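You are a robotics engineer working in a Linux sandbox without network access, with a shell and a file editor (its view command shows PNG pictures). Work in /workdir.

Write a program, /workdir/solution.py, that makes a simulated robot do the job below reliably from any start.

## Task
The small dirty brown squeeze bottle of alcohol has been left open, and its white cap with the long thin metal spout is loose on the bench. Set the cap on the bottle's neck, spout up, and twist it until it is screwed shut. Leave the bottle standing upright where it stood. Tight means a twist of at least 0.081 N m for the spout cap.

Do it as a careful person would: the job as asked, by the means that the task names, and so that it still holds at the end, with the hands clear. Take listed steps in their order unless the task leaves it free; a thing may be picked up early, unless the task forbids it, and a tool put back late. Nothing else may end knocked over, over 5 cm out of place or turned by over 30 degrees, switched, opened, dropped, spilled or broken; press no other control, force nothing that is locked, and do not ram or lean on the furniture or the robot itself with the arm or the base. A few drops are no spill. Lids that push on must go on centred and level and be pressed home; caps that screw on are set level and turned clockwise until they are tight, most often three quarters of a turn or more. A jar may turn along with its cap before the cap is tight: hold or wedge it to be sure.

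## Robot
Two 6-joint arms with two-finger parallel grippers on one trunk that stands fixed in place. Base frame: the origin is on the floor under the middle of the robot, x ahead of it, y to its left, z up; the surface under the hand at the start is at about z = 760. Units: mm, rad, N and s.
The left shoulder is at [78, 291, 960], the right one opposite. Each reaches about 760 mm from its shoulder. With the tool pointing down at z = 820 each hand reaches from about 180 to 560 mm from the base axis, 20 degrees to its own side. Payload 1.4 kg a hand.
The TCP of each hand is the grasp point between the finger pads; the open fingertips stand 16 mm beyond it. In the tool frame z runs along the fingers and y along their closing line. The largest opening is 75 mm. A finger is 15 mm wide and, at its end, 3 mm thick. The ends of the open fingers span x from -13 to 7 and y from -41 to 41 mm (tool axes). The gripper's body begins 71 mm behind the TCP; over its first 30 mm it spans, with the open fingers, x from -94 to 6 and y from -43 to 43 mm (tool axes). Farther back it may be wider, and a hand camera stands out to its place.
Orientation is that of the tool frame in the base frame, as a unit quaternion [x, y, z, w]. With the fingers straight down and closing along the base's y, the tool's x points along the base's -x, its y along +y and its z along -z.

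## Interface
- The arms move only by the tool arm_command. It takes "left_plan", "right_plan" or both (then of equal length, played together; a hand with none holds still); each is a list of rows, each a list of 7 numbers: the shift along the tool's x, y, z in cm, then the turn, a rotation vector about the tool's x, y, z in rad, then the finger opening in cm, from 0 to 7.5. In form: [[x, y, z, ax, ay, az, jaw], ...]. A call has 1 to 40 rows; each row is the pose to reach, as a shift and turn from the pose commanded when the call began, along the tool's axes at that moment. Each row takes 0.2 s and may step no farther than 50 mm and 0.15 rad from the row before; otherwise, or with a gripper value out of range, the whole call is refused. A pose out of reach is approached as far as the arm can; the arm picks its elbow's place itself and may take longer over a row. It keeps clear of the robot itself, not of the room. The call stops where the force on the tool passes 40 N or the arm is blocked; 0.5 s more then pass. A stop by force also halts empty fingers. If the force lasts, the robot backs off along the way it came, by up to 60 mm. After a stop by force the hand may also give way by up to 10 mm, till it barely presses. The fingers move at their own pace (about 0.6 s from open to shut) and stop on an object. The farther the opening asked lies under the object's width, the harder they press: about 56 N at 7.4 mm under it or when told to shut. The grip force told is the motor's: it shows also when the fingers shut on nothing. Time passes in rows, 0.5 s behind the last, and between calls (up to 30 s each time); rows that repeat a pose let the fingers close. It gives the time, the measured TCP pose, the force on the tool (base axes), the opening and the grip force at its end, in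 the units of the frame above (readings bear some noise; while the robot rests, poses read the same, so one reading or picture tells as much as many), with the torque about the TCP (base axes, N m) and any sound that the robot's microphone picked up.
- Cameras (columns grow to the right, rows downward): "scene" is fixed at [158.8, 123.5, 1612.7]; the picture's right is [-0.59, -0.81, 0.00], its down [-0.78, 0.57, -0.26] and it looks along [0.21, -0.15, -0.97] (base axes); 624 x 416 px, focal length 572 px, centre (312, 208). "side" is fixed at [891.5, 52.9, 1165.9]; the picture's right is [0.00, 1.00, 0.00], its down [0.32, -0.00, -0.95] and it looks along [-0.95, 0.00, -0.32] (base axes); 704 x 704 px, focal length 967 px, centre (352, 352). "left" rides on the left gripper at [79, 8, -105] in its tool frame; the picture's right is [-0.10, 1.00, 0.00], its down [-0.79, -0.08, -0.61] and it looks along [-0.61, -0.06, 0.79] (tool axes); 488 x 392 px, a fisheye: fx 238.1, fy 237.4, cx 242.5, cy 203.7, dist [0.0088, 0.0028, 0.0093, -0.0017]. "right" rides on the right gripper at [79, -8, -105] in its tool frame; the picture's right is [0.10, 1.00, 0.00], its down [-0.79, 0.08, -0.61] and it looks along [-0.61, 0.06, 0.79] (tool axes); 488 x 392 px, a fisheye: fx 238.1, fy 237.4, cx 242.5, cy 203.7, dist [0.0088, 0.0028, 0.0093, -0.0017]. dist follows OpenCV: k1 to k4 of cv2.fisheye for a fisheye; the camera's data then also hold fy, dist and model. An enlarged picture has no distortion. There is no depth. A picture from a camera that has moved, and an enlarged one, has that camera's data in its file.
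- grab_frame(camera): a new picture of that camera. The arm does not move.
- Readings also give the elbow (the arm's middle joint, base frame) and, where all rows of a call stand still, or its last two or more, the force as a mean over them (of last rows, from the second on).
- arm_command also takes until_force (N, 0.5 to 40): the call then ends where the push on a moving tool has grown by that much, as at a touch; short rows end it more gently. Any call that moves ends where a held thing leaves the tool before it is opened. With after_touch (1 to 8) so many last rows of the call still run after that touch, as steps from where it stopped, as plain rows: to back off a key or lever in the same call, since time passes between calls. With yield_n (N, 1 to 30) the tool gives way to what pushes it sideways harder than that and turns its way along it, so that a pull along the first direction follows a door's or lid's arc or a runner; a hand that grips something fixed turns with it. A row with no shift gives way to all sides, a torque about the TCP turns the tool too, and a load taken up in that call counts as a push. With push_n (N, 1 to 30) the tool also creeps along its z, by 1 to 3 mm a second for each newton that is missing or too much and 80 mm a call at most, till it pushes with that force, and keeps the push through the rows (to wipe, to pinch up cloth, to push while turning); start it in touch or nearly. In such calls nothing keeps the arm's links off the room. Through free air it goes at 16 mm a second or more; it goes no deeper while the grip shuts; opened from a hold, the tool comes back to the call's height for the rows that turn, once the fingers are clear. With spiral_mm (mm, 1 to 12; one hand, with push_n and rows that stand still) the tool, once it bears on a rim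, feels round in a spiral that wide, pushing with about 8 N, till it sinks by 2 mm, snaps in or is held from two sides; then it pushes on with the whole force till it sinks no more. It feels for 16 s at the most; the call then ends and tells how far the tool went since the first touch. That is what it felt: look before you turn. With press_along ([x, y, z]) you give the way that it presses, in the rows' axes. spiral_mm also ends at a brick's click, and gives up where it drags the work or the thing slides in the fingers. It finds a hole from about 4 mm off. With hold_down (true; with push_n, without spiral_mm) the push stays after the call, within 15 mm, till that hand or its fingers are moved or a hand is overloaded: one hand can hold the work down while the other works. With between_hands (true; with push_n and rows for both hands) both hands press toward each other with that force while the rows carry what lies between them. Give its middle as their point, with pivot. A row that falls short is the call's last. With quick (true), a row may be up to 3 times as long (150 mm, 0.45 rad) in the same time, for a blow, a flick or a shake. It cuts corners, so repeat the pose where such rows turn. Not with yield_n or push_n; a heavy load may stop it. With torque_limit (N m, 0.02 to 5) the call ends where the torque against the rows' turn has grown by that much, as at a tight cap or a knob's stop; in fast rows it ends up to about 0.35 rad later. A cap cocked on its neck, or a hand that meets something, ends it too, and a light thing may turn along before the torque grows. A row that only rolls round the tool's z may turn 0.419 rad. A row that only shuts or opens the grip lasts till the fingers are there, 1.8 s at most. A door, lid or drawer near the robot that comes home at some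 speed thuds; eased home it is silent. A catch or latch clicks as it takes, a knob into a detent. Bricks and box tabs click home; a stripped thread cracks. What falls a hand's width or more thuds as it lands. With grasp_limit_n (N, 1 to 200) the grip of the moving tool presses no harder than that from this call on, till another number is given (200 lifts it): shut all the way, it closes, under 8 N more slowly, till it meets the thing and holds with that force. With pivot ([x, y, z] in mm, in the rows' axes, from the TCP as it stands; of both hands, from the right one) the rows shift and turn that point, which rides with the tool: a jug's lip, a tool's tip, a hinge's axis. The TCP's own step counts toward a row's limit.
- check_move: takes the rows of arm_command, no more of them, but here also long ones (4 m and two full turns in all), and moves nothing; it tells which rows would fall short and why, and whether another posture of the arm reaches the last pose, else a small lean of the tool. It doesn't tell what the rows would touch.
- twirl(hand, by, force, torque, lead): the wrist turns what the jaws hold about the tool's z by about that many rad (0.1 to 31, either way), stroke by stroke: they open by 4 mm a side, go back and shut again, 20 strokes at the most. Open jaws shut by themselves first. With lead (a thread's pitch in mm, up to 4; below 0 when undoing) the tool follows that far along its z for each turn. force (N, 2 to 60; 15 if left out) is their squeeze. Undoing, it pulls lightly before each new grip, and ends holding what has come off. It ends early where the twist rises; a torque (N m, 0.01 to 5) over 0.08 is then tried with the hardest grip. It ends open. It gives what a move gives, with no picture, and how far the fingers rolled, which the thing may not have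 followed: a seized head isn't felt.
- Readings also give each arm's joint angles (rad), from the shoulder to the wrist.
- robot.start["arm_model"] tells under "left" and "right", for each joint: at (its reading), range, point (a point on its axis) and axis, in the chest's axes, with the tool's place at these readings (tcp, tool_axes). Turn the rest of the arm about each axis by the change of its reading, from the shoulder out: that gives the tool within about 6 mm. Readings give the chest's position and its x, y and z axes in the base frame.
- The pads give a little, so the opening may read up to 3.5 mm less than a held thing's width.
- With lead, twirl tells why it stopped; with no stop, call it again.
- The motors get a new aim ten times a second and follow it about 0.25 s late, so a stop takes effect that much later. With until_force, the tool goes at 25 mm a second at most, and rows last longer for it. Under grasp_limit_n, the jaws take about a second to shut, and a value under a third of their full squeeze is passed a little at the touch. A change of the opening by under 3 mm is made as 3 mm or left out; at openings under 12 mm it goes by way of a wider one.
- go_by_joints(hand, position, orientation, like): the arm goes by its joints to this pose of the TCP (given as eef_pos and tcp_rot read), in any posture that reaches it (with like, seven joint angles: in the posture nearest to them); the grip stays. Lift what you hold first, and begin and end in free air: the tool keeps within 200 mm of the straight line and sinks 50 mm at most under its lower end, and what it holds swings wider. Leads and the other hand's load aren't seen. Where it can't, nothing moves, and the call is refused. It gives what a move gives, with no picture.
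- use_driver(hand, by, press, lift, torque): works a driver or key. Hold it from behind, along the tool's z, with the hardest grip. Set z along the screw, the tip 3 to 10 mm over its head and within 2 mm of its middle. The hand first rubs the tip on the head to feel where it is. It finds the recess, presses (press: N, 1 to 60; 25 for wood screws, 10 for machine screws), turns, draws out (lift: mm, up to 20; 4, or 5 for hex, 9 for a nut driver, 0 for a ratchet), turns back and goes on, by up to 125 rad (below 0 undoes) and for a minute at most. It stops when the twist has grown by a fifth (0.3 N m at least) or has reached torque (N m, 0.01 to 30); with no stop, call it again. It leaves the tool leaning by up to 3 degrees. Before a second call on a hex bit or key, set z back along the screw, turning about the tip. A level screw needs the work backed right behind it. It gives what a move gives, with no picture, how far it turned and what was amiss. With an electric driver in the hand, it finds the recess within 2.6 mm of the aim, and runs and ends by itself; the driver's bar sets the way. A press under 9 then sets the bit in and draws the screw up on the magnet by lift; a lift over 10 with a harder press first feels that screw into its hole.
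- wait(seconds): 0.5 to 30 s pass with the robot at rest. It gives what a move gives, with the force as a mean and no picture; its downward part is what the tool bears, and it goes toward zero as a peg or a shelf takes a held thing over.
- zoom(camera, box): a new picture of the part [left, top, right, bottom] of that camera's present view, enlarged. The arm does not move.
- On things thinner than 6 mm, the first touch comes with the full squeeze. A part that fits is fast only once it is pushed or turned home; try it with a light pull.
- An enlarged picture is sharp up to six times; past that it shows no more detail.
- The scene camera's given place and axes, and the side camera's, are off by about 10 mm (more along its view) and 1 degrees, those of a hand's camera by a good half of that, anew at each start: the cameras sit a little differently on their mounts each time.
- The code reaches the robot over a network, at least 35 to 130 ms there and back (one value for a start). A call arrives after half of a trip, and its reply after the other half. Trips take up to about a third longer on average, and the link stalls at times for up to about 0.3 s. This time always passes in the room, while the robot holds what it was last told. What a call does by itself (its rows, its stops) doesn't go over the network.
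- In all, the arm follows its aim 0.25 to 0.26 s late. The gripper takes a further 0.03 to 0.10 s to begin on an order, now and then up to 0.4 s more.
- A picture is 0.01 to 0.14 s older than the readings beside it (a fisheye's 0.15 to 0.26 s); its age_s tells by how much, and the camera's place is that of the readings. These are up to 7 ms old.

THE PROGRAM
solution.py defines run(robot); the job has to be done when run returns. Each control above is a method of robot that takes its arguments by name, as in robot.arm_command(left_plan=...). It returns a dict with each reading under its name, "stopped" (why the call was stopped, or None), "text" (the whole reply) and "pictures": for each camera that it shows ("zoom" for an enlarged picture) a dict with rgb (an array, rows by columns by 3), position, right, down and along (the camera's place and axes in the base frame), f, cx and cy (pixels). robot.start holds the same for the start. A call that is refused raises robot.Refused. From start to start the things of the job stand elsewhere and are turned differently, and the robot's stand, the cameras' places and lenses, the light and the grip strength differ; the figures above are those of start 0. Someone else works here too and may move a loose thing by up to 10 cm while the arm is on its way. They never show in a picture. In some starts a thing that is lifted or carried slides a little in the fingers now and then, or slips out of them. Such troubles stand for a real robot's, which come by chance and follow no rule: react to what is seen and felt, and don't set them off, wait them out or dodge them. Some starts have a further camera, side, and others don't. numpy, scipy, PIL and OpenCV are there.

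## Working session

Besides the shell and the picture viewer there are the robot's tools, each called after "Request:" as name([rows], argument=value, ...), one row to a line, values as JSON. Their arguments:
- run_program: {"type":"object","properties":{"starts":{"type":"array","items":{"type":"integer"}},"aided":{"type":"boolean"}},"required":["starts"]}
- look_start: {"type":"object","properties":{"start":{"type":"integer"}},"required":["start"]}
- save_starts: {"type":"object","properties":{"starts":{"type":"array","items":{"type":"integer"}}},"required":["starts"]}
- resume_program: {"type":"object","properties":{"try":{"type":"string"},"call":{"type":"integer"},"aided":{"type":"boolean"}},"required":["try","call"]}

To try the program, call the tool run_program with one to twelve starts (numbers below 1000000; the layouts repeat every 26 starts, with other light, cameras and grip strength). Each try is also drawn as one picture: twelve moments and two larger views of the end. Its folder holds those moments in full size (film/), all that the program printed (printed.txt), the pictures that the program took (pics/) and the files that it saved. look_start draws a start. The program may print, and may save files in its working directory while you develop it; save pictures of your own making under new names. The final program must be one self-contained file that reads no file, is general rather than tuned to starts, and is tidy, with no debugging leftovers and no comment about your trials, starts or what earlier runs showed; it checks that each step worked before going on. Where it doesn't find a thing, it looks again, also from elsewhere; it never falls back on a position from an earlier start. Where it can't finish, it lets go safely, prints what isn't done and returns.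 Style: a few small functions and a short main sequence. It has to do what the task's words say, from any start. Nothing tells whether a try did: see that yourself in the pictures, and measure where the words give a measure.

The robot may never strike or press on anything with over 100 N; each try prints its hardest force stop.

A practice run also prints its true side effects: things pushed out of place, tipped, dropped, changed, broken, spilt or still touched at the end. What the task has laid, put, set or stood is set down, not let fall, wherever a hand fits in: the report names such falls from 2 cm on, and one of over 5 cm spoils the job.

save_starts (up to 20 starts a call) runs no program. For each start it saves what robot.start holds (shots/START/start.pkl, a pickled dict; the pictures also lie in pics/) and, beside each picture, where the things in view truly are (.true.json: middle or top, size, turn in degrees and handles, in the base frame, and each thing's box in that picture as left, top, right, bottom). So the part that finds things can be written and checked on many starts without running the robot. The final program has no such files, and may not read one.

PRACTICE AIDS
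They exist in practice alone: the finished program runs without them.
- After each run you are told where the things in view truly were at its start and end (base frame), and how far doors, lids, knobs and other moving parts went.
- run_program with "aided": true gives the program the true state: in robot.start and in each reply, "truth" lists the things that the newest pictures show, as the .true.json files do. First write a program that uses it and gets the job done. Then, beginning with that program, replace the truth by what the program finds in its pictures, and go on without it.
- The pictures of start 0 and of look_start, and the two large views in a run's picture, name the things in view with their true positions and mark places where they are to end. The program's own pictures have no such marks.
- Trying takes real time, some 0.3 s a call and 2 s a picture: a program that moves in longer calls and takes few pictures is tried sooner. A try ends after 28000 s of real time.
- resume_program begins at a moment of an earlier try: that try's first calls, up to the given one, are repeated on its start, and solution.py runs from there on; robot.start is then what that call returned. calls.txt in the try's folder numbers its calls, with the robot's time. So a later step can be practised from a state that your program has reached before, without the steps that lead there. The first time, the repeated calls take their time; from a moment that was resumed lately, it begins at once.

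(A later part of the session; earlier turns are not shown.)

Request:
run_program(starts=[41,29,35,36,9,14,38,4,63,33,44,49], aided=true)

```text
start 41: the program ran to its end; ended at 346 s after 247 calls; force stops 0; side effects: none; picture: runs/031_start41/film.png
truly, at the start (base frame, mm): alcohol squeeze bottle middle [464.0, -200.0, 802.0], turned 177.0 degrees; bottle side middle [450.0, -199.0, 797.0], slid to -0.0 (shut 0.0, open 5.0); spout cap middle [360.0, -40.0, 782.0], turned 90.0 degrees; star screwdriver middle [547.0, 24.0, 822.0], turned 90.0 degrees; flat screwdriver middle [547.0, 48.0, 822.0], turned 90.0 degrees; three-wing screwdriver middle [547.0, 72.0, 822.0], turned 90.0 degrees; screwdriver rack middle [545.0, 35.0, 794.0], turned 90.0 degrees; bit case lid middle [581.0, -365.0, 780.0], turned to -0.0 degrees (shut 0.0, open 110.0); customer phone middle [585.0, -245.0, 764.0], turned 92.0 degrees; bit case middle [580.0, -365.0, 769.0], turned 90.0 degrees; customer phone middle [582.0, -158.0, 764.0], turned 88.0 degrees; solder reel middle [560.0, -470.0, 774.0], turned 110.0 degrees; bottle cap middle [610.0, 165.0, 872.0], turned 30.0 degrees; jar lid middle [675.0, -340.0, 832.0], turned 100.0 degrees; replacement battery middle [585.0, -70.0, 762.0], turned 93.0 degrees; waste solvent jar middle [675.0, -340.0, 797.0], turned 100.0 degrees
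truly, at the end (base frame, mm): alcohol squeeze bottle middle [463.0, -202.0, 802.0], turned 161.0 degrees; spout cap middle [463.0, -202.0, 867.0], turned 140.0 degrees; bottle side middle [449.0, -197.0, 797.0], slid to -0.0 (shut 0.0, open 5.0); soldering iron middle [555.0, 333.0, 798.0], turned 90.0 degrees; bit case lid middle [581.0, -365.0, 780.0], turned to -0.0 degrees (shut 0.0, open 110.0); solder reel middle [560.0, -470.0, 774.0], turned 110.0 degrees; iron rest middle [555.0, 360.0, 781.0], turned 90.0 degrees; bit case middle [580.0, -365.0, 769.0], turned 90.0 degrees; customer phone middle [585.0, -245.0, 764.0], turned 92.0 degrees; bottle cap middle [610.0, 165.0, 872.0], turned 30.0 degrees; three-wing screwdriver middle [547.0, 72.0, 822.0], turned 90.0 degrees; bottle cap middle [640.0, 245.0, 892.0], turned 30.0 degrees; customer phone middle [582.0, -158.0, 764.0], turned 88.0 degrees; flat screwdriver middle [547.0, 48.0, 822.0], turned 90.0 degrees; alcohol refill bottle middle [610.0, 165.0, 817.0], turned 30.0 degrees; soldering iron cord middle [554.0, 542.0, 764.0]
truly, parts that move: bottle side slides from 0 (shut) to 5 (open) mm: -0 at the start, -0 to 2.4 on the way, -0 at the end; bit case lid turns from 0 (shut) to 110 (open) degrees: -0 at the start, -0 to -0 on the way, -0 at the end; soldering dial turns from 0 (shut) to 180 (open) degrees: 0 at the start, 0 to 0 on the way, 0 at the end; microscope boom turns from 0 (shut) to 40 (open) degrees: -0 at the start, -0 to -0 on the way, -0 at the end
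Done: the cap is screwed tight and the bottle stands where it stood.

start 29: the program ran to its end; ended at 598 s after 455 calls; force stops 0; side effects: none; picture: runs/031_start29/film.png
truly, at the start (base frame, mm): alcohol squeeze bottle middle [464.0, -64.0, 802.0], turned -161.0 degrees; spout cap middle [410.0, -40.0, 782.0], turned 90.0 degrees; bottle side middle [450.0, -69.0, 797.0], slid to -0.0 (shut 0.0, open 5.0); three-wing screwdriver middle [597.0, 72.0, 822.0], turned 90.0 degrees; flat screwdriver middle [597.0, 48.0, 822.0], turned 90.0 degrees; star screwdriver middle [597.0, 24.0, 822.0], turned 90.0 degrees; screwdriver rack middle [595.0, 35.0, 794.0], turned 90.0 degrees; bottle cap middle [660.0, 165.0, 872.0], turned 30.0 degrees; alcohol refill bottle middle [660.0, 165.0, 817.0], turned 30.0 degrees; customer phone middle [632.0, -158.0, 764.0], turned 88.0 degrees
truly, at the end (base frame, mm): alcohol squeeze bottle middle [467.0, -67.0, 802.0], turned 175.0 degrees; spout cap middle [467.0, -67.0, 867.0], turned 151.0 degrees; bottle side middle [453.0, -66.0, 797.0], slid to -0.0 (shut 0.0, open 5.0); customer phone middle [632.0, -158.0, 764.0], turned 88.0 degrees; customer phone middle [635.0, -245.0, 764.0], turned 92.0 degrees; replacement battery middle [635.0, -70.0, 762.0], turned 93.0 degrees; bit case lid middle [631.0, -365.0, 780.0], turned to -0.0 degrees (shut 0.0, open 110.0); star screwdriver middle [597.0, 24.0, 822.0], turned 90.0 degrees; bit case middle [630.0, -365.0, 769.0], turned 90.0 degrees; flat screwdriver middle [597.0, 48.0, 822.0], turned 90.0 degrees; jar lid middle [725.0, -340.0, 832.0], turned 100.0 degrees; screwdriver rack middle [595.0, 35.0, 794.0], turned 90.0 degrees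; steel dish middle [745.0, -145.0, 771.0], turned 90.0 degrees; waste solvent jar middle [725.0, -340.0, 797.0], turned 100.0 degrees; three-wing screwdriver middle [597.0, 72.0, 822.0], turned 90.0 degrees; opening pick middle [721.0, -71.0, 761.0], turned 130.0 degrees
truly, parts that move: bottle side slides from 0 (shut) to 5 (open) mm: -0 at the start, -0 to 2.2 on the way, -0 at the end; bit case lid turns from 0 (shut) to 110 (open) degrees: -0 at the start, -0 to -0 on the way, -0 at the end
Trouble: the right hand does not get clear.
Trouble: the right hand does not get clear.
Trouble: the right hand does not get clear.
Trouble: the right hand does not get clear.
Trouble: the right hand does not get clear.
Not done: the cap is tight, but the bottle is not seen standing where it stood.

start 35: the program ran to its end; ended at 370 s after 267 calls; force stops 0; side effects: none; picture: runs/031_start35/film.png
truly, at the start (base frame, mm): alcohol squeeze bottle middle [445.0, -101.0, 802.0], turned 179.0 degrees; bottle side middle [431.0, -101.0, 797.0], slid to -0.0 (shut 0.0, open 5.0); spout cap middle [360.0, -40.0, 782.0], turned 90.0 degrees; three-wing screwdriver middle [547.0, 72.0, 822.0], turned 90.0 degrees; flat screwdriver middle [547.0, 48.0, 822.0], turned 90.0 degrees; star screwdriver middle [547.0, 24.0, 822.0], turned 90.0 degrees; screwdriver rack middle [545.0, 35.0, 794.0], turned 90.0 degrees; bottle cap middle [610.0, 165.0, 872.0], turned 30.0 degrees; customer phone middle [582.0, -158.0, 764.0], turned 88.0 degrees; customer phone middle [585.0, -245.0, 764.0], turned 92.0 degrees; replacement battery middle [585.0, -70.0, 762.0], turned 93.0 degrees; alcohol refill bottle middle [610.0, 165.0, 817.0], turned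 30.0 degrees; bit case lid middle [582.0, -365.0, 780.0], turned to -0.0 degrees (shut 0.0, open 110.0); bottle cap middle [640.0, 245.0, 892.0], turned 30.0 degrees; bit case middle [580.0, -365.0, 769.0], turned 90.0 degrees; parts tray middle [640.0, 55.0, 767.0], turned 90.0 degrees
truly, at the end (base frame, mm): alcohol squeeze bottle middle [444.0, -100.0, 802.0], turned 173.0 degrees; spout cap middle [444.0, -100.0, 867.0], turned 167.0 degrees; soldering iron middle [555.0, 333.0, 798.0], turned 90.0 degrees; bottle side middle [430.0, -98.0, 797.0], slid to -0.0 (shut 0.0, open 5.0); iron rest middle [555.0, 360.0, 781.0], turned 90.0 degrees; bit case lid middle [582.0, -365.0, 780.0], turned to -0.0 degrees (shut 0.0, open 110.0); solder reel middle [560.0, -470.0, 774.0], turned 110.0 degrees; bit case middle [580.0, -365.0, 769.0], turned 90.0 degrees; customer phone middle [585.0, -245.0, 764.0], turned 92.0 degrees; bottle cap middle [640.0, 245.0, 892.0], turned 30.0 degrees; bottle cap middle [610.0, 165.0, 872.0], turned 30.0 degrees; three-wing screwdriver middle [547.0, 72.0, 822.0], turned 90.0 degrees; alcohol refill bottle middle [610.0, 165.0, 817.0], turned 30.0 degrees; distilled water bottle middle [640.0, 245.0, 827.0], turned 30.0 degrees; flat screwdriver middle [547.0, 48.0, 822.0], turned 90.0 degrees; customer phone middle [582.0, -158.0, 764.0], turned 88.0 degrees
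truly, parts that move: bottle side slides from 0 (shut) to 5 (open) mm: -0 at the start, -0 to 2.4 on the way, -0 at the end; bit case lid turns from 0 (shut) to 110 (open) degrees: -0 at the start, -0 to -0 on the way, -0 at the end; soldering dial turns from 0 (shut) to 180 (open) degrees: 0 at the start, 0 to 0 on the way, 0 at the end
Done: the cap is screwed tight and the bottle stands where it stood.

start 36: the program ran to its end; ended at 371 s after 245 calls; force stops 0; side effects: none; picture: runs/031_start36/film.png
truly, at the start (base frame, mm): alcohol squeeze bottle middle [459.0, -126.0, 802.0], turned -14.0 degrees; spout cap middle [360.0, 10.0, 782.0], turned 90.0 degrees; bottle side middle [473.0, -129.0, 797.0], slid to -0.0 (shut 0.0, open 5.0); star screwdriver middle [547.0, 74.0, 822.0], turned 90.0 degrees; flat screwdriver middle [547.0, 98.0, 822.0], turned 90.0 degrees; bit case lid middle [581.0, -315.0, 780.0], turned to -0.0 degrees (shut 0.0, open 110.0); three-wing screwdriver middle [547.0, 122.0, 822.0], turned 90.0 degrees; bit case middle [580.0, -315.0, 769.0], turned 90.0 degrees; customer phone middle [585.0, -195.0, 764.0], turned 92.0 degrees; screwdriver rack middle [545.0, 85.0, 794.0], turned 90.0 degrees; solder reel middle [560.0, -420.0, 774.0], turned 110.0 degrees; customer phone middle [582.0, -108.0, 764.0], turned 88.0 degrees; jar lid middle [675.0, -290.0, 832.0], turned 100.0 degrees; waste solvent jar middle [675.0, -290.0, 797.0], turned 100.0 degrees; bottle cap middle [610.0, 215.0, 872.0], turned 30.0 degrees; replacement battery middle [585.0, -20.0, 762.0], turned 93.0 degrees
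truly, at the end (base frame, mm): alcohol squeeze bottle middle [460.0, -122.0, 802.0], turned -20.0 degrees; spout cap middle [460.0, -122.0, 867.0], turned 155.0 degrees; bottle side middle [474.0, -127.0, 797.0], slid to -0.0 (shut 0.0, open 5.0); soldering iron middle [555.0, 383.0, 798.0], turned 90.0 degrees; solder reel middle [560.0, -420.0, 774.0], turned 110.0 degrees; iron rest middle [555.0, 410.0, 781.0], turned 90.0 degrees; bit case lid middle [581.0, -315.0, 780.0], turned to -0.0 degrees (shut 0.0, open 110.0); bottle cap middle [610.0, 215.0, 872.0], turned 30.0 degrees; three-wing screwdriver middle [547.0, 122.0, 822.0], turned 90.0 degrees; bottle cap middle [640.0, 295.0, 892.0], turned 30.0 degrees; bit case middle [580.0, -315.0, 769.0], turned 90.0 degrees; flat screwdriver middle [547.0, 98.0, 822.0], turned 90.0 degrees; alcohol refill bottle middle [610.0, 215.0, 817.0], turned 30.0 degrees; star screwdriver middle [547.0, 74.0, 822.0], turned 90.0 degrees; distilled water bottle middle [640.0, 295.0, 827.0], turned 30.0 degrees; customer phone middle [585.0, -195.0, 764.0], turned 92.0 degrees
truly, parts that move: bottle side slides from 0 (shut) to 5 (open) mm: -0 at the start, -0 to 2.3 on the way, -0 at the end; bit case lid turns from 0 (shut) to 110 (open) degrees: -0 at the start, -0 to -0 on the way, -0 at the end
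Done: the cap is screwed tight and the bottle stands where it stood.

start 9: the program ran to its end; ended at 576 s after 437 calls; force stops 0; side effects: none; picture: runs/031_start9/film.png
truly, at the start (base frame, mm): alcohol squeeze bottle middle [445.0, -101.0, 802.0], turned 179.0 degrees; bottle side middle [431.0, -101.0, 797.0], slid to -0.0 (shut 0.0, open 5.0); spout cap middle [360.0, -40.0, 782.0], turned 90.0 degrees; three-wing screwdriver middle [547.0, 72.0, 822.0], turned 90.0 degrees; flat screwdriver middle [547.0, 48.0, 822.0], turned 90.0 degrees; star screwdriver middle [547.0, 24.0, 822.0], turned 90.0 degrees; screwdriver rack middle [545.0, 35.0, 794.0], turned 90.0 degrees; bottle cap middle [610.0, 165.0, 872.0], turned 30.0 degrees; customer phone middle [582.0, -158.0, 764.0], turned 88.0 degrees; customer phone middle [585.0, -245.0, 764.0], turned 92.0 degrees; replacement battery middle [585.0, -70.0, 762.0], turned 93.0 degrees; alcohol refill bottle middle [610.0, 165.0, 817.0], turned 30.0 degrees; bit case lid middle [582.0, -365.0, 780.0], turned to -0.0 degrees (shut 0.0, open 110.0); bottle cap middle [640.0, 245.0, 892.0], turned 30.0 degrees; bit case middle [580.0, -365.0, 769.0], turned 90.0 degrees; parts tray middle [640.0, 55.0, 767.0], turned 90.0 degrees
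truly, at the end (base frame, mm): alcohol squeeze bottle middle [447.0, -103.0, 802.0], turned 163.0 degrees; spout cap middle [447.0, -103.0, 867.0], turned 154.0 degrees; bottle side middle [433.0, -99.0, 797.0], slid to -0.0 (shut 0.0, open 5.0); soldering iron middle [555.0, 333.0, 798.0], turned 90.0 degrees; iron rest middle [555.0, 360.0, 781.0], turned 90.0 degrees; bit case lid middle [582.0, -365.0, 780.0], turned to -0.0 degrees (shut 0.0, open 110.0); bit case middle [580.0, -365.0, 769.0], turned 90.0 degrees; solder reel middle [560.0, -470.0, 774.0], turned 110.0 degrees; customer phone middle [585.0, -245.0, 764.0], turned 92.0 degrees; bottle cap middle [640.0, 245.0, 892.0], turned 30.0 degrees; bottle cap middle [610.0, 165.0, 872.0], turned 30.0 degrees; three-wing screwdriver middle [547.0, 72.0, 822.0], turned 90.0 degrees; customer phone middle [582.0, -158.0, 764.0], turned 88.0 degrees; distilled water bottle middle [640.0, 245.0, 827.0], turned 30.0 degrees; alcohol refill bottle middle [610.0, 165.0, 817.0], turned 30.0 degrees; flat screwdriver middle [547.0, 48.0, 822.0], turned 90.0 degrees
truly, parts that move: bottle side slides from 0 (shut) to 5 (open) mm: -0 at the start, -0 to 2.6 on the way, -0 at the end; bit case lid turns from 0 (shut) to 110 (open) degrees: -0 at the start, -0 to -0 on the way, -0 at the end; soldering dial turns from 0 (shut) to 180 (open) degrees: 0 at the start, 0 to 0 on the way, 0 at the end
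Trouble: the cap did not come tight.
Done: the cap is screwed tight and the bottle stands where it stood.

start 14: the program ran to its end; ended at 342 s after 257 calls; force stops 0; side effects: none; picture: runs/031_start14/film.png
truly, at the start (base frame, mm): alcohol squeeze bottle middle [433.0, -57.0, 802.0], turned 177.0 degrees; spout cap middle [360.0, -40.0, 782.0], turned 90.0 degrees; bottle side middle [419.0, -56.0, 797.0], slid to -0.0 (shut 0.0, open 5.0); three-wing screwdriver middle [547.0, 72.0, 822.0], turned 90.0 degrees; flat screwdriver middle [547.0, 48.0, 822.0], turned 90.0 degrees; star screwdriver middle [547.0, 24.0, 822.0], turned 90.0 degrees; screwdriver rack middle [545.0, 35.0, 794.0], turned 90.0 degrees; bottle cap middle [610.0, 165.0, 872.0], turned 30.0 degrees; alcohol refill bottle middle [610.0, 165.0, 817.0], turned 30.0 degrees; replacement battery middle [585.0, -70.0, 762.0], turned 93.0 degrees; customer phone middle [582.0, -158.0, 764.0], turned 88.0 degrees; parts tray middle [640.0, 55.0, 767.0], turned 90.0 degrees; customer phone middle [585.0, -245.0, 764.0], turned 92.0 degrees
truly, at the end (base frame, mm): alcohol squeeze bottle middle [434.0, -57.0, 802.0], turned 173.0 degrees; spout cap middle [434.0, -57.0, 867.0], turned 169.0 degrees; bottle side middle [420.0, -55.0, 797.0], slid to -0.0 (shut 0.0, open 5.0); bit case lid middle [581.0, -365.0, 780.0], turned to -0.0 degrees (shut 0.0, open 110.0); bit case middle [580.0, -365.0, 769.0], turned 90.0 degrees; solder reel middle [560.0, -470.0, 774.0], turned 110.0 degrees; bottle cap middle [640.0, 245.0, 892.0], turned 30.0 degrees; customer phone middle [585.0, -245.0, 764.0], turned 92.0 degrees; bottle cap middle [610.0, 165.0,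 872.0], turned 30.0 degrees; three-wing screwdriver middle [547.0, 72.0, 822.0], turned 90.0 degrees; distilled water bottle middle [640.0, 245.0, 827.0], turned 30.0 degrees; customer phone middle [582.0, -158.0, 764.0], turned 88.0 degrees; alcohol refill bottle middle [610.0, 165.0, 817.0], turned 30.0 degrees; flat screwdriver middle [547.0, 48.0, 822.0], turned 90.0 degrees; jar lid middle [675.0, -340.0, 832.0], turned 100.0 degrees; star screwdriver middle [547.0, 24.0, 822.0], turned 90.0 degrees
truly, parts that move: bottle side slides from 0 (shut) to 5 (open) mm: -0 at the start, -0 to 2.2 on the way, -0 at the end; soldering dial turns from 0 (shut) to 180 (open) degrees: 0 at the start, 0 to 0 on the way, 0 at the end; bit case lid turns from 0 (shut) to 110 (open) degrees: -0 at the start, -0 to -0 on the way, -0 at the end
Done: the cap is screwed tight and the bottle stands where it stood.

start 38: the program ran to its end; ended at 340 s after 251 calls; force stops 0; side effects: none; picture: runs/031_start38/film.png
truly, at the start (base frame, mm): alcohol squeeze bottle middle [418.0, 23.0, 802.0], turned -131.0 degrees; spout cap middle [360.0, 60.0, 782.0], turned 90.0 degrees; bottle side middle [409.0, 12.0, 797.0], slid to -0.0 (shut 0.0, open 5.0); three-wing screwdriver middle [547.0, 172.0, 822.0], turned 90.0 degrees; flat screwdriver middle [547.0, 148.0, 822.0], turned 90.0 degrees; star screwdriver middle [547.0, 124.0, 822.0], turned 90.0 degrees; screwdriver rack middle [545.0, 135.0, 794.0], turned 90.0 degrees; bottle cap middle [610.0, 265.0, 872.0], turned 30.0 degrees; alcohol refill bottle middle [610.0, 265.0, 817.0], turned 30.0 degrees; replacement battery middle [585.0, 30.0, 762.0], turned 93.0 degrees; bottle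 cap middle [640.0, 345.0, 892.0], turned 30.0 degrees; customer phone middle [582.0, -58.0, 764.0], turned 88.0 degrees; parts tray middle [640.0, 155.0, 767.0], turned 90.0 degrees; customer phone middle [585.0, -145.0, 764.0], turned 92.0 degrees; distilled water bottle middle [640.0, 345.0, 827.0], turned 30.0 degrees; bit case lid middle [581.0, -265.0, 780.0], turned to -0.0 degrees (shut 0.0, open 110.0)
truly, at the end (base frame, mm): alcohol squeeze bottle middle [415.0, 23.0, 802.0], turned -162.0 degrees; three-wing screwdriver middle [547.0, 172.0, 822.0], turned 90.0 degrees; soldering iron middle [555.0, 433.0, 798.0], turned 90.0 degrees; bottle cap middle [610.0, 265.0, 872.0], turned 30.0 degrees; flat screwdriver middle [547.0, 148.0, 822.0], turned 90.0 degrees; spout cap middle [415.0, 23.0, 867.0], turned 148.0 degrees; solder reel middle [560.0, -370.0, 774.0], turned 110.0 degrees; iron rest middle [555.0, 460.0, 781.0], turned 90.0 degrees; star screwdriver middle [547.0, 124.0, 822.0], turned 90.0 degrees; bottle cap middle [640.0, 345.0, 892.0], turned 30.0 degrees; alcohol refill bottle middle [610.0, 265.0, 817.0], turned 30.0 degrees; bottle side middle [401.0, 19.0, 797.0], slid to -0.0 (shut 0.0, open 5.0); bit case lid middle [581.0, -265.0, 780.0], turned to -0.0 degrees (shut 0.0, open 110.0); screwdriver rack middle [545.0, 135.0, 794.0], turned 90.0 degrees; bit case middle [580.0, -265.0, 769.0], turned 90.0 degrees; distilled water bottle middle [640.0, 345.0, 827.0], turned 30.0 degrees
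truly, parts that move: bottle side slides from 0 (shut) to 5 (open) mm: -0 at the start, -0 to 2.3 on the way, -0 at the end; bit case lid turns from 0 (shut) to 110 (open) degrees: -0 at the start, -0 to -0 on the way, -0 at the end
Done: the cap is screwed tight and the bottle stands where it stood.

start 4: the program ran to its end; ended at 553 s after 435 calls; force stops 0; side effects: none; picture: runs/031_start4/film.png
truly, at the start (base frame, mm): alcohol squeeze bottle middle [519.0, -34.0, 802.0], turned 1.0 degrees; spout cap middle [410.0, 10.0, 782.0], turned 90.0 degrees; bottle side middle [533.0, -34.0, 797.0], slid to -0.0 (shut 0.0, open 5.0); three-wing screwdriver middle [597.0, 122.0, 822.0], turned 90.0 degrees; flat screwdriver middle [597.0, 98.0, 822.0], turned 90.0 degrees; star screwdriver middle [597.0, 74.0, 822.0], turned 90.0 degrees; screwdriver rack middle [595.0, 85.0, 794.0], turned 90.0 degrees; bottle cap middle [660.0, 215.0, 872.0], turned 30.0 degrees; customer phone middle [632.0, -108.0, 764.0], turned 88.0 degrees; alcohol refill bottle middle [660.0, 215.0, 817.0], turned 30.0 degrees; customer phone middle [635.0, -195.0, 764.0], turned 92.0 degrees; replacement battery middle [635.0, -20.0, 762.0], turned 93.0 degrees; bit case lid middle [631.0, -315.0, 780.0], turned to -0.0 degrees (shut 0.0, open 110.0)
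truly, at the end (base frame, mm): alcohol squeeze bottle middle [515.0, -34.0, 802.0], turned -9.0 degrees; spout cap middle [515.0, -34.0, 867.0], turned 161.0 degrees; bottle side middle [529.0, -36.0, 797.0], slid to -0.0 (shut 0.0, open 5.0); customer phone middle [632.0, -108.0, 764.0], turned 88.0 degrees; customer phone middle [635.0, -195.0, 764.0], turned 92.0 degrees; replacement battery middle [635.0, -20.0, 762.0], turned 93.0 degrees; bit case lid middle [631.0, -315.0, 780.0], turned to -0.0 degrees (shut 0.0, open 110.0); bit case middle [630.0, -315.0, 769.0], turned 90.0 degrees; star screwdriver middle [597.0, 74.0, 822.0], turned 90.0 degrees; jar lid middle [725.0, -290.0, 832.0], turned 100.0 degrees; steel dish middle [745.0, -95.0, 771.0], turned 90.0 degrees; waste solvent jar middle [725.0, -290.0, 797.0], turned 100.0 degrees; flat screwdriver middle [597.0, 98.0, 822.0], turned 90.0 degrees; screwdriver rack middle [595.0, 85.0, 794.0], turned 90.0 degrees; opening pick middle [721.0, -21.0, 761.0], turned 130.0 degrees; opening pick middle [716.0, 13.0, 761.0], turned -160.0 degrees
truly, parts that move: bottle side slides from 0 (shut) to 5 (open) mm: -0 at the start, -0 to 2.2 on the way, -0 at the end; bit case lid turns from 0 (shut) to 110 (open) degrees: -0 at the start, -0 to -0 on the way, -0 at the end
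Trouble: the right hand does not get clear.
Trouble: the right hand does not get clear.
Trouble: the right hand does not get clear.
Trouble: the right hand does not get clear.
Trouble: the right hand does not get clear.
Not done: the cap is tight, but the bottle is not seen standing where it stood.

start 63: the program ran to its end; ended at 362 s after 256 calls; force stops 0; side effects: none; picture: runs/031_start63/film.png
truly, at the start (base frame, mm): alcohol squeeze bottle middle [441.0, -57.0, 802.0], turned 178.0 degrees; bottle side middle [427.0, -56.0, 797.0], slid to -0.0 (shut 0.0, open 5.0); spout cap middle [410.0, 60.0, 782.0], turned 90.0 degrees; star screwdriver middle [597.0, 124.0, 822.0], turned 90.0 degrees; flat screwdriver middle [597.0, 148.0, 822.0], turned 90.0 degrees; three-wing screwdriver middle [597.0, 172.0, 822.0], turned 90.0 degrees; screwdriver rack middle [595.0, 135.0, 794.0], turned 90.0 degrees; customer phone middle [635.0, -145.0, 764.0], turned 92.0 degrees; bit case lid middle [632.0, -265.0, 780.0], turned to -0.0 degrees (shut 0.0, open 110.0); customer phone middle [632.0, -58.0, 764.0], turned 88.0 degrees; bit case middle [630.0, -265.0, 769.0], turned 90.0 degrees; solder reel middle [610.0, -370.0, 774.0], turned 110.0 degrees; replacement battery middle [635.0, 30.0, 762.0], turned 93.0 degrees
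truly, at the end (base frame, mm): alcohol squeeze bottle middle [442.0, -56.0, 802.0], turned 176.0 degrees; spout cap middle [442.0, -56.0, 867.0], turned 167.0 degrees; bottle side middle [428.0, -55.0, 797.0], slid to -0.0 (shut 0.0, open 5.0); three-wing screwdriver middle [597.0, 172.0, 822.0], turned 90.0 degrees; flat screwdriver middle [597.0, 148.0, 822.0], turned 90.0 degrees; solder reel middle [610.0, -370.0, 774.0], turned 110.0 degrees; bottle cap middle [660.0, 265.0, 872.0], turned 30.0 degrees; star screwdriver middle [597.0, 124.0, 822.0], turned 90.0 degrees; screwdriver rack middle [595.0, 135.0, 794.0], turned 90.0 degrees; bit case lid middle [632.0, -265.0, 780.0], turned to -0.0 degrees (shut 0.0, open 110.0); bottle cap middle [690.0, 345.0, 892.0], turned 30.0 degrees; bit case middle [630.0, -265.0, 769.0], turned 90.0 degrees; alcohol refill bottle middle [660.0, 265.0, 817.0], turned 30.0 degrees
truly, parts that move: bottle side slides from 0 (shut) to 5 (open) mm: -0 at the start, -0 to 2.1 on the way, -0 at the end; bit case lid turns from 0 (shut) to 110 (open) degrees: -0 at the start, -0 to -0 on the way, -0 at the end
Done: the cap is screwed tight and the bottle stands where it stood.

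start 33: the program ran to its end; ended at 349 s after 245 calls; force stops 0; side effects: none; picture: runs/031_start33/film.png
truly, at the start (base frame, mm): alcohol squeeze bottle middle [510.0, -193.0, 802.0], turned 72.0 degrees; spout cap middle [410.0, -40.0, 782.0], turned 90.0 degrees; bottle side middle [515.0, -179.0, 797.0], slid to -0.0 (shut 0.0, open 5.0); star screwdriver middle [597.0, 24.0, 822.0], turned 90.0 degrees; flat screwdriver middle [597.0, 48.0, 822.0], turned 90.0 degrees; three-wing screwdriver middle [597.0, 72.0, 822.0], turned 90.0 degrees; screwdriver rack middle [595.0, 35.0, 794.0], turned 90.0 degrees; customer phone middle [635.0, -245.0, 764.0], turned 92.0 degrees; bit case lid middle [632.0, -365.0, 780.0], turned to -0.0 degrees (shut 0.0, open 110.0); customer phone middle [632.0, -158.0, 764.0], turned 88.0 degrees; bit case middle [630.0, -365.0, 769.0], turned 90.0 degrees; bottle cap middle [660.0, 165.0, 872.0], turned 30.0 degrees; replacement battery middle [635.0, -70.0, 762.0], turned 93.0 degrees; solder reel middle [610.0, -470.0, 774.0], turned 110.0 degrees
truly, at the end (base frame, mm): alcohol squeeze bottle middle [509.0, -193.0, 802.0], turned 70.0 degrees; spout cap middle [509.0, -193.0, 867.0], turned 155.0 degrees; bottle side middle [514.0, -180.0, 797.0], slid to -0.0 (shut 0.0, open 5.0); soldering iron middle [605.0, 333.0, 798.0], turned 90.0 degrees; iron rest middle [605.0, 360.0, 781.0], turned 90.0 degrees; bit case lid middle [632.0, -365.0, 780.0], turned to -0.0 degrees (shut 0.0, open 110.0); bit case middle [630.0, -365.0, 769.0], turned 90.0 degrees; solder reel middle [610.0, -470.0, 774.0], turned 110.0 degrees; customer phone middle [635.0, -245.0, 764.0], turned 92.0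 degrees; bottle cap middle [660.0, 165.0, 872.0], turned 30.0 degrees; bottle cap middle [690.0, 245.0, 892.0], turned 30.0 degrees; three-wing screwdriver middle [597.0, 72.0, 822.0], turned 90.0 degrees; customer phone middle [632.0, -158.0, 764.0], turned 88.0 degrees
truly, parts that move: bottle side slides from 0 (shut) to 5 (open) mm: -0 at the start, -0 to -0 on the way, -0 at the end; bit case lid turns from 0 (shut) to 110 (open) degrees: -0 at the start, -0 to -0 on the way, -0 at the end
Done: the cap is screwed tight and the bottle stands where it stood.

start 44: the program ran to its end; ended at 350 s after 254 calls; force stops 0; side effects: none; picture: runs/031_start44/film.png
truly, at the start (base frame, mm): alcohol squeeze bottle middle [497.0, -229.0, 802.0], turned -47.0 degrees; bottle side middle [507.0, -239.0, 797.0], slid to -0.0 (shut 0.0, open 5.0); spout cap middle [410.0, -40.0, 782.0], turned 90.0 degrees; star screwdriver middle [597.0, 24.0, 822.0], turned 90.0 degrees; flat screwdriver middle [597.0, 48.0, 822.0], turned 90.0 degrees; three-wing screwdriver middle [597.0, 72.0, 822.0], turned 90.0 degrees; bit case lid middle [631.0, -365.0, 780.0], turned to -0.0 degrees (shut 0.0, open 110.0); customer phone middle [635.0, -245.0, 764.0], turned 92.0 degrees; bit case middle [630.0, -365.0, 769.0], turned 90.0 degrees; screwdriver rack middle [595.0, 35.0, 794.0], turned 90.0 degrees; solder reel middle [610.0, -470.0, 774.0], turned 110.0 degrees; customer phone middle [632.0, -158.0, 764.0], turned 88.0 degrees; jar lid middle [725.0, -340.0, 832.0], turned 100.0 degrees; bottle cap middle [660.0, 165.0, 872.0], turned 30.0 degrees; replacement battery middle [635.0, -70.0, 762.0], turned 93.0 degrees; waste solvent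 jar middle [725.0, -340.0, 797.0], turned 100.0 degrees
truly, at the end (base frame, mm): alcohol squeeze bottle middle [498.0, -224.0, 802.0], turned -34.0 degrees; spout cap middle [498.0, -224.0, 867.0], turned 154.0 degrees; bottle side middle [510.0, -232.0, 797.0], slid to -0.0 (shut 0.0, open 5.0); soldering iron middle [605.0, 333.0, 798.0], turned 90.0 degrees; iron rest middle [605.0, 360.0, 781.0], turned 90.0 degrees; solder reel middle [610.0, -470.0, 774.0], turned 110.0 degrees; bit case lid middle [631.0, -365.0, 780.0], turned to -0.0 degrees (shut 0.0, open 110.0); bit case middle [630.0, -365.0, 769.0], turned 90.0 degrees; bottle cap middle [660.0, 165.0, 872.0], turned 30.0 degrees; three-wing screwdriver middle [597.0, 72.0, 822.0], turned 90.0 degrees; bottle cap middle [690.0, 245.0, 892.0], turned 30.0 degrees
truly, parts that move: bottle side slides from 0 (shut) to 5 (open) mm: -0 at the start, -0 to 2.2 on the way, -0 at the end; bit case lid turns from 0 (shut) to 110 (open) degrees: -0 at the start, -0 to -0 on the way, -0 at the end
Done: the cap is screwed tight and the bottle stands where it stood.

start 49: the program ran to its end; ended at 344 s after 252 calls; force stops 0; side effects: none; picture: runs/031_start49/film.png
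truly, at the start (base frame, mm): alcohol squeeze bottle middle [448.0, -132.0, 802.0], turned -44.0 degrees; bottle side middle [458.0, -142.0, 797.0], slid to -0.0 (shut 0.0, open 5.0); spout cap middle [410.0, 10.0, 782.0], turned 90.0 degrees; star screwdriver middle [597.0, 74.0, 822.0], turned 90.0 degrees; flat screwdriver middle [597.0, 98.0, 822.0], turned 90.0 degrees; three-wing screwdriver middle [597.0, 122.0, 822.0], turned 90.0 degrees; bit case lid middle [631.0, -315.0, 780.0], turned to -0.0 degrees (shut 0.0, open 110.0); screwdriver rack middle [595.0, 85.0, 794.0], turned 90.0 degrees; customer phone middle [635.0, -195.0, 764.0], turned 92.0 degrees; bit case middle [630.0, -315.0, 769.0], turned 90.0 degrees; solder reel middle [610.0, -420.0, 774.0], turned 110.0 degrees; customer phone middle [632.0, -108.0, 764.0], turned 88.0 degrees; jar lid middle [725.0, -290.0, 832.0], turned 100.0 degrees; replacement battery middle [635.0, -20.0, 762.0], turned 93.0 degrees
truly, at the end (base frame, mm): alcohol squeeze bottle middle [445.0, -126.0, 802.0], turned -40.0 degrees; spout cap middle [445.0, -126.0, 867.0], turned 171.0 degrees; bottle side middle [456.0, -135.0, 797.0], slid to -0.0 (shut 0.0, open 5.0); iron rest middle [605.0, 410.0, 781.0], turned 90.0 degrees; solder reel middle [610.0, -420.0, 774.0], turned 110.0 degrees; bit case lid middle [631.0, -315.0, 780.0], turned to -0.0 degrees (shut 0.0, open 110.0); three-wing screwdriver middle [597.0, 122.0, 822.0], turned 90.0 degrees; bit case middle [630.0, -315.0, 769.0], turned 90.0 degrees; bottle cap middle [660.0, 215.0, 872.0], turned 30.0 degrees; bottle cap middle [690.0, 295.0, 892.0], turned 30.0 degrees
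truly, parts that move: bottle side slides from 0 (shut) to 5 (open) mm: -0 at the start, -0 to 0.8 on the way, -0 at the end; bit case lid turns from 0 (shut) to 110 (open) degrees: -0 at the start, -0 to -0 on the way, -0 at the end
Done: the cap is screwed tight and the bottle stands where it stood.
```

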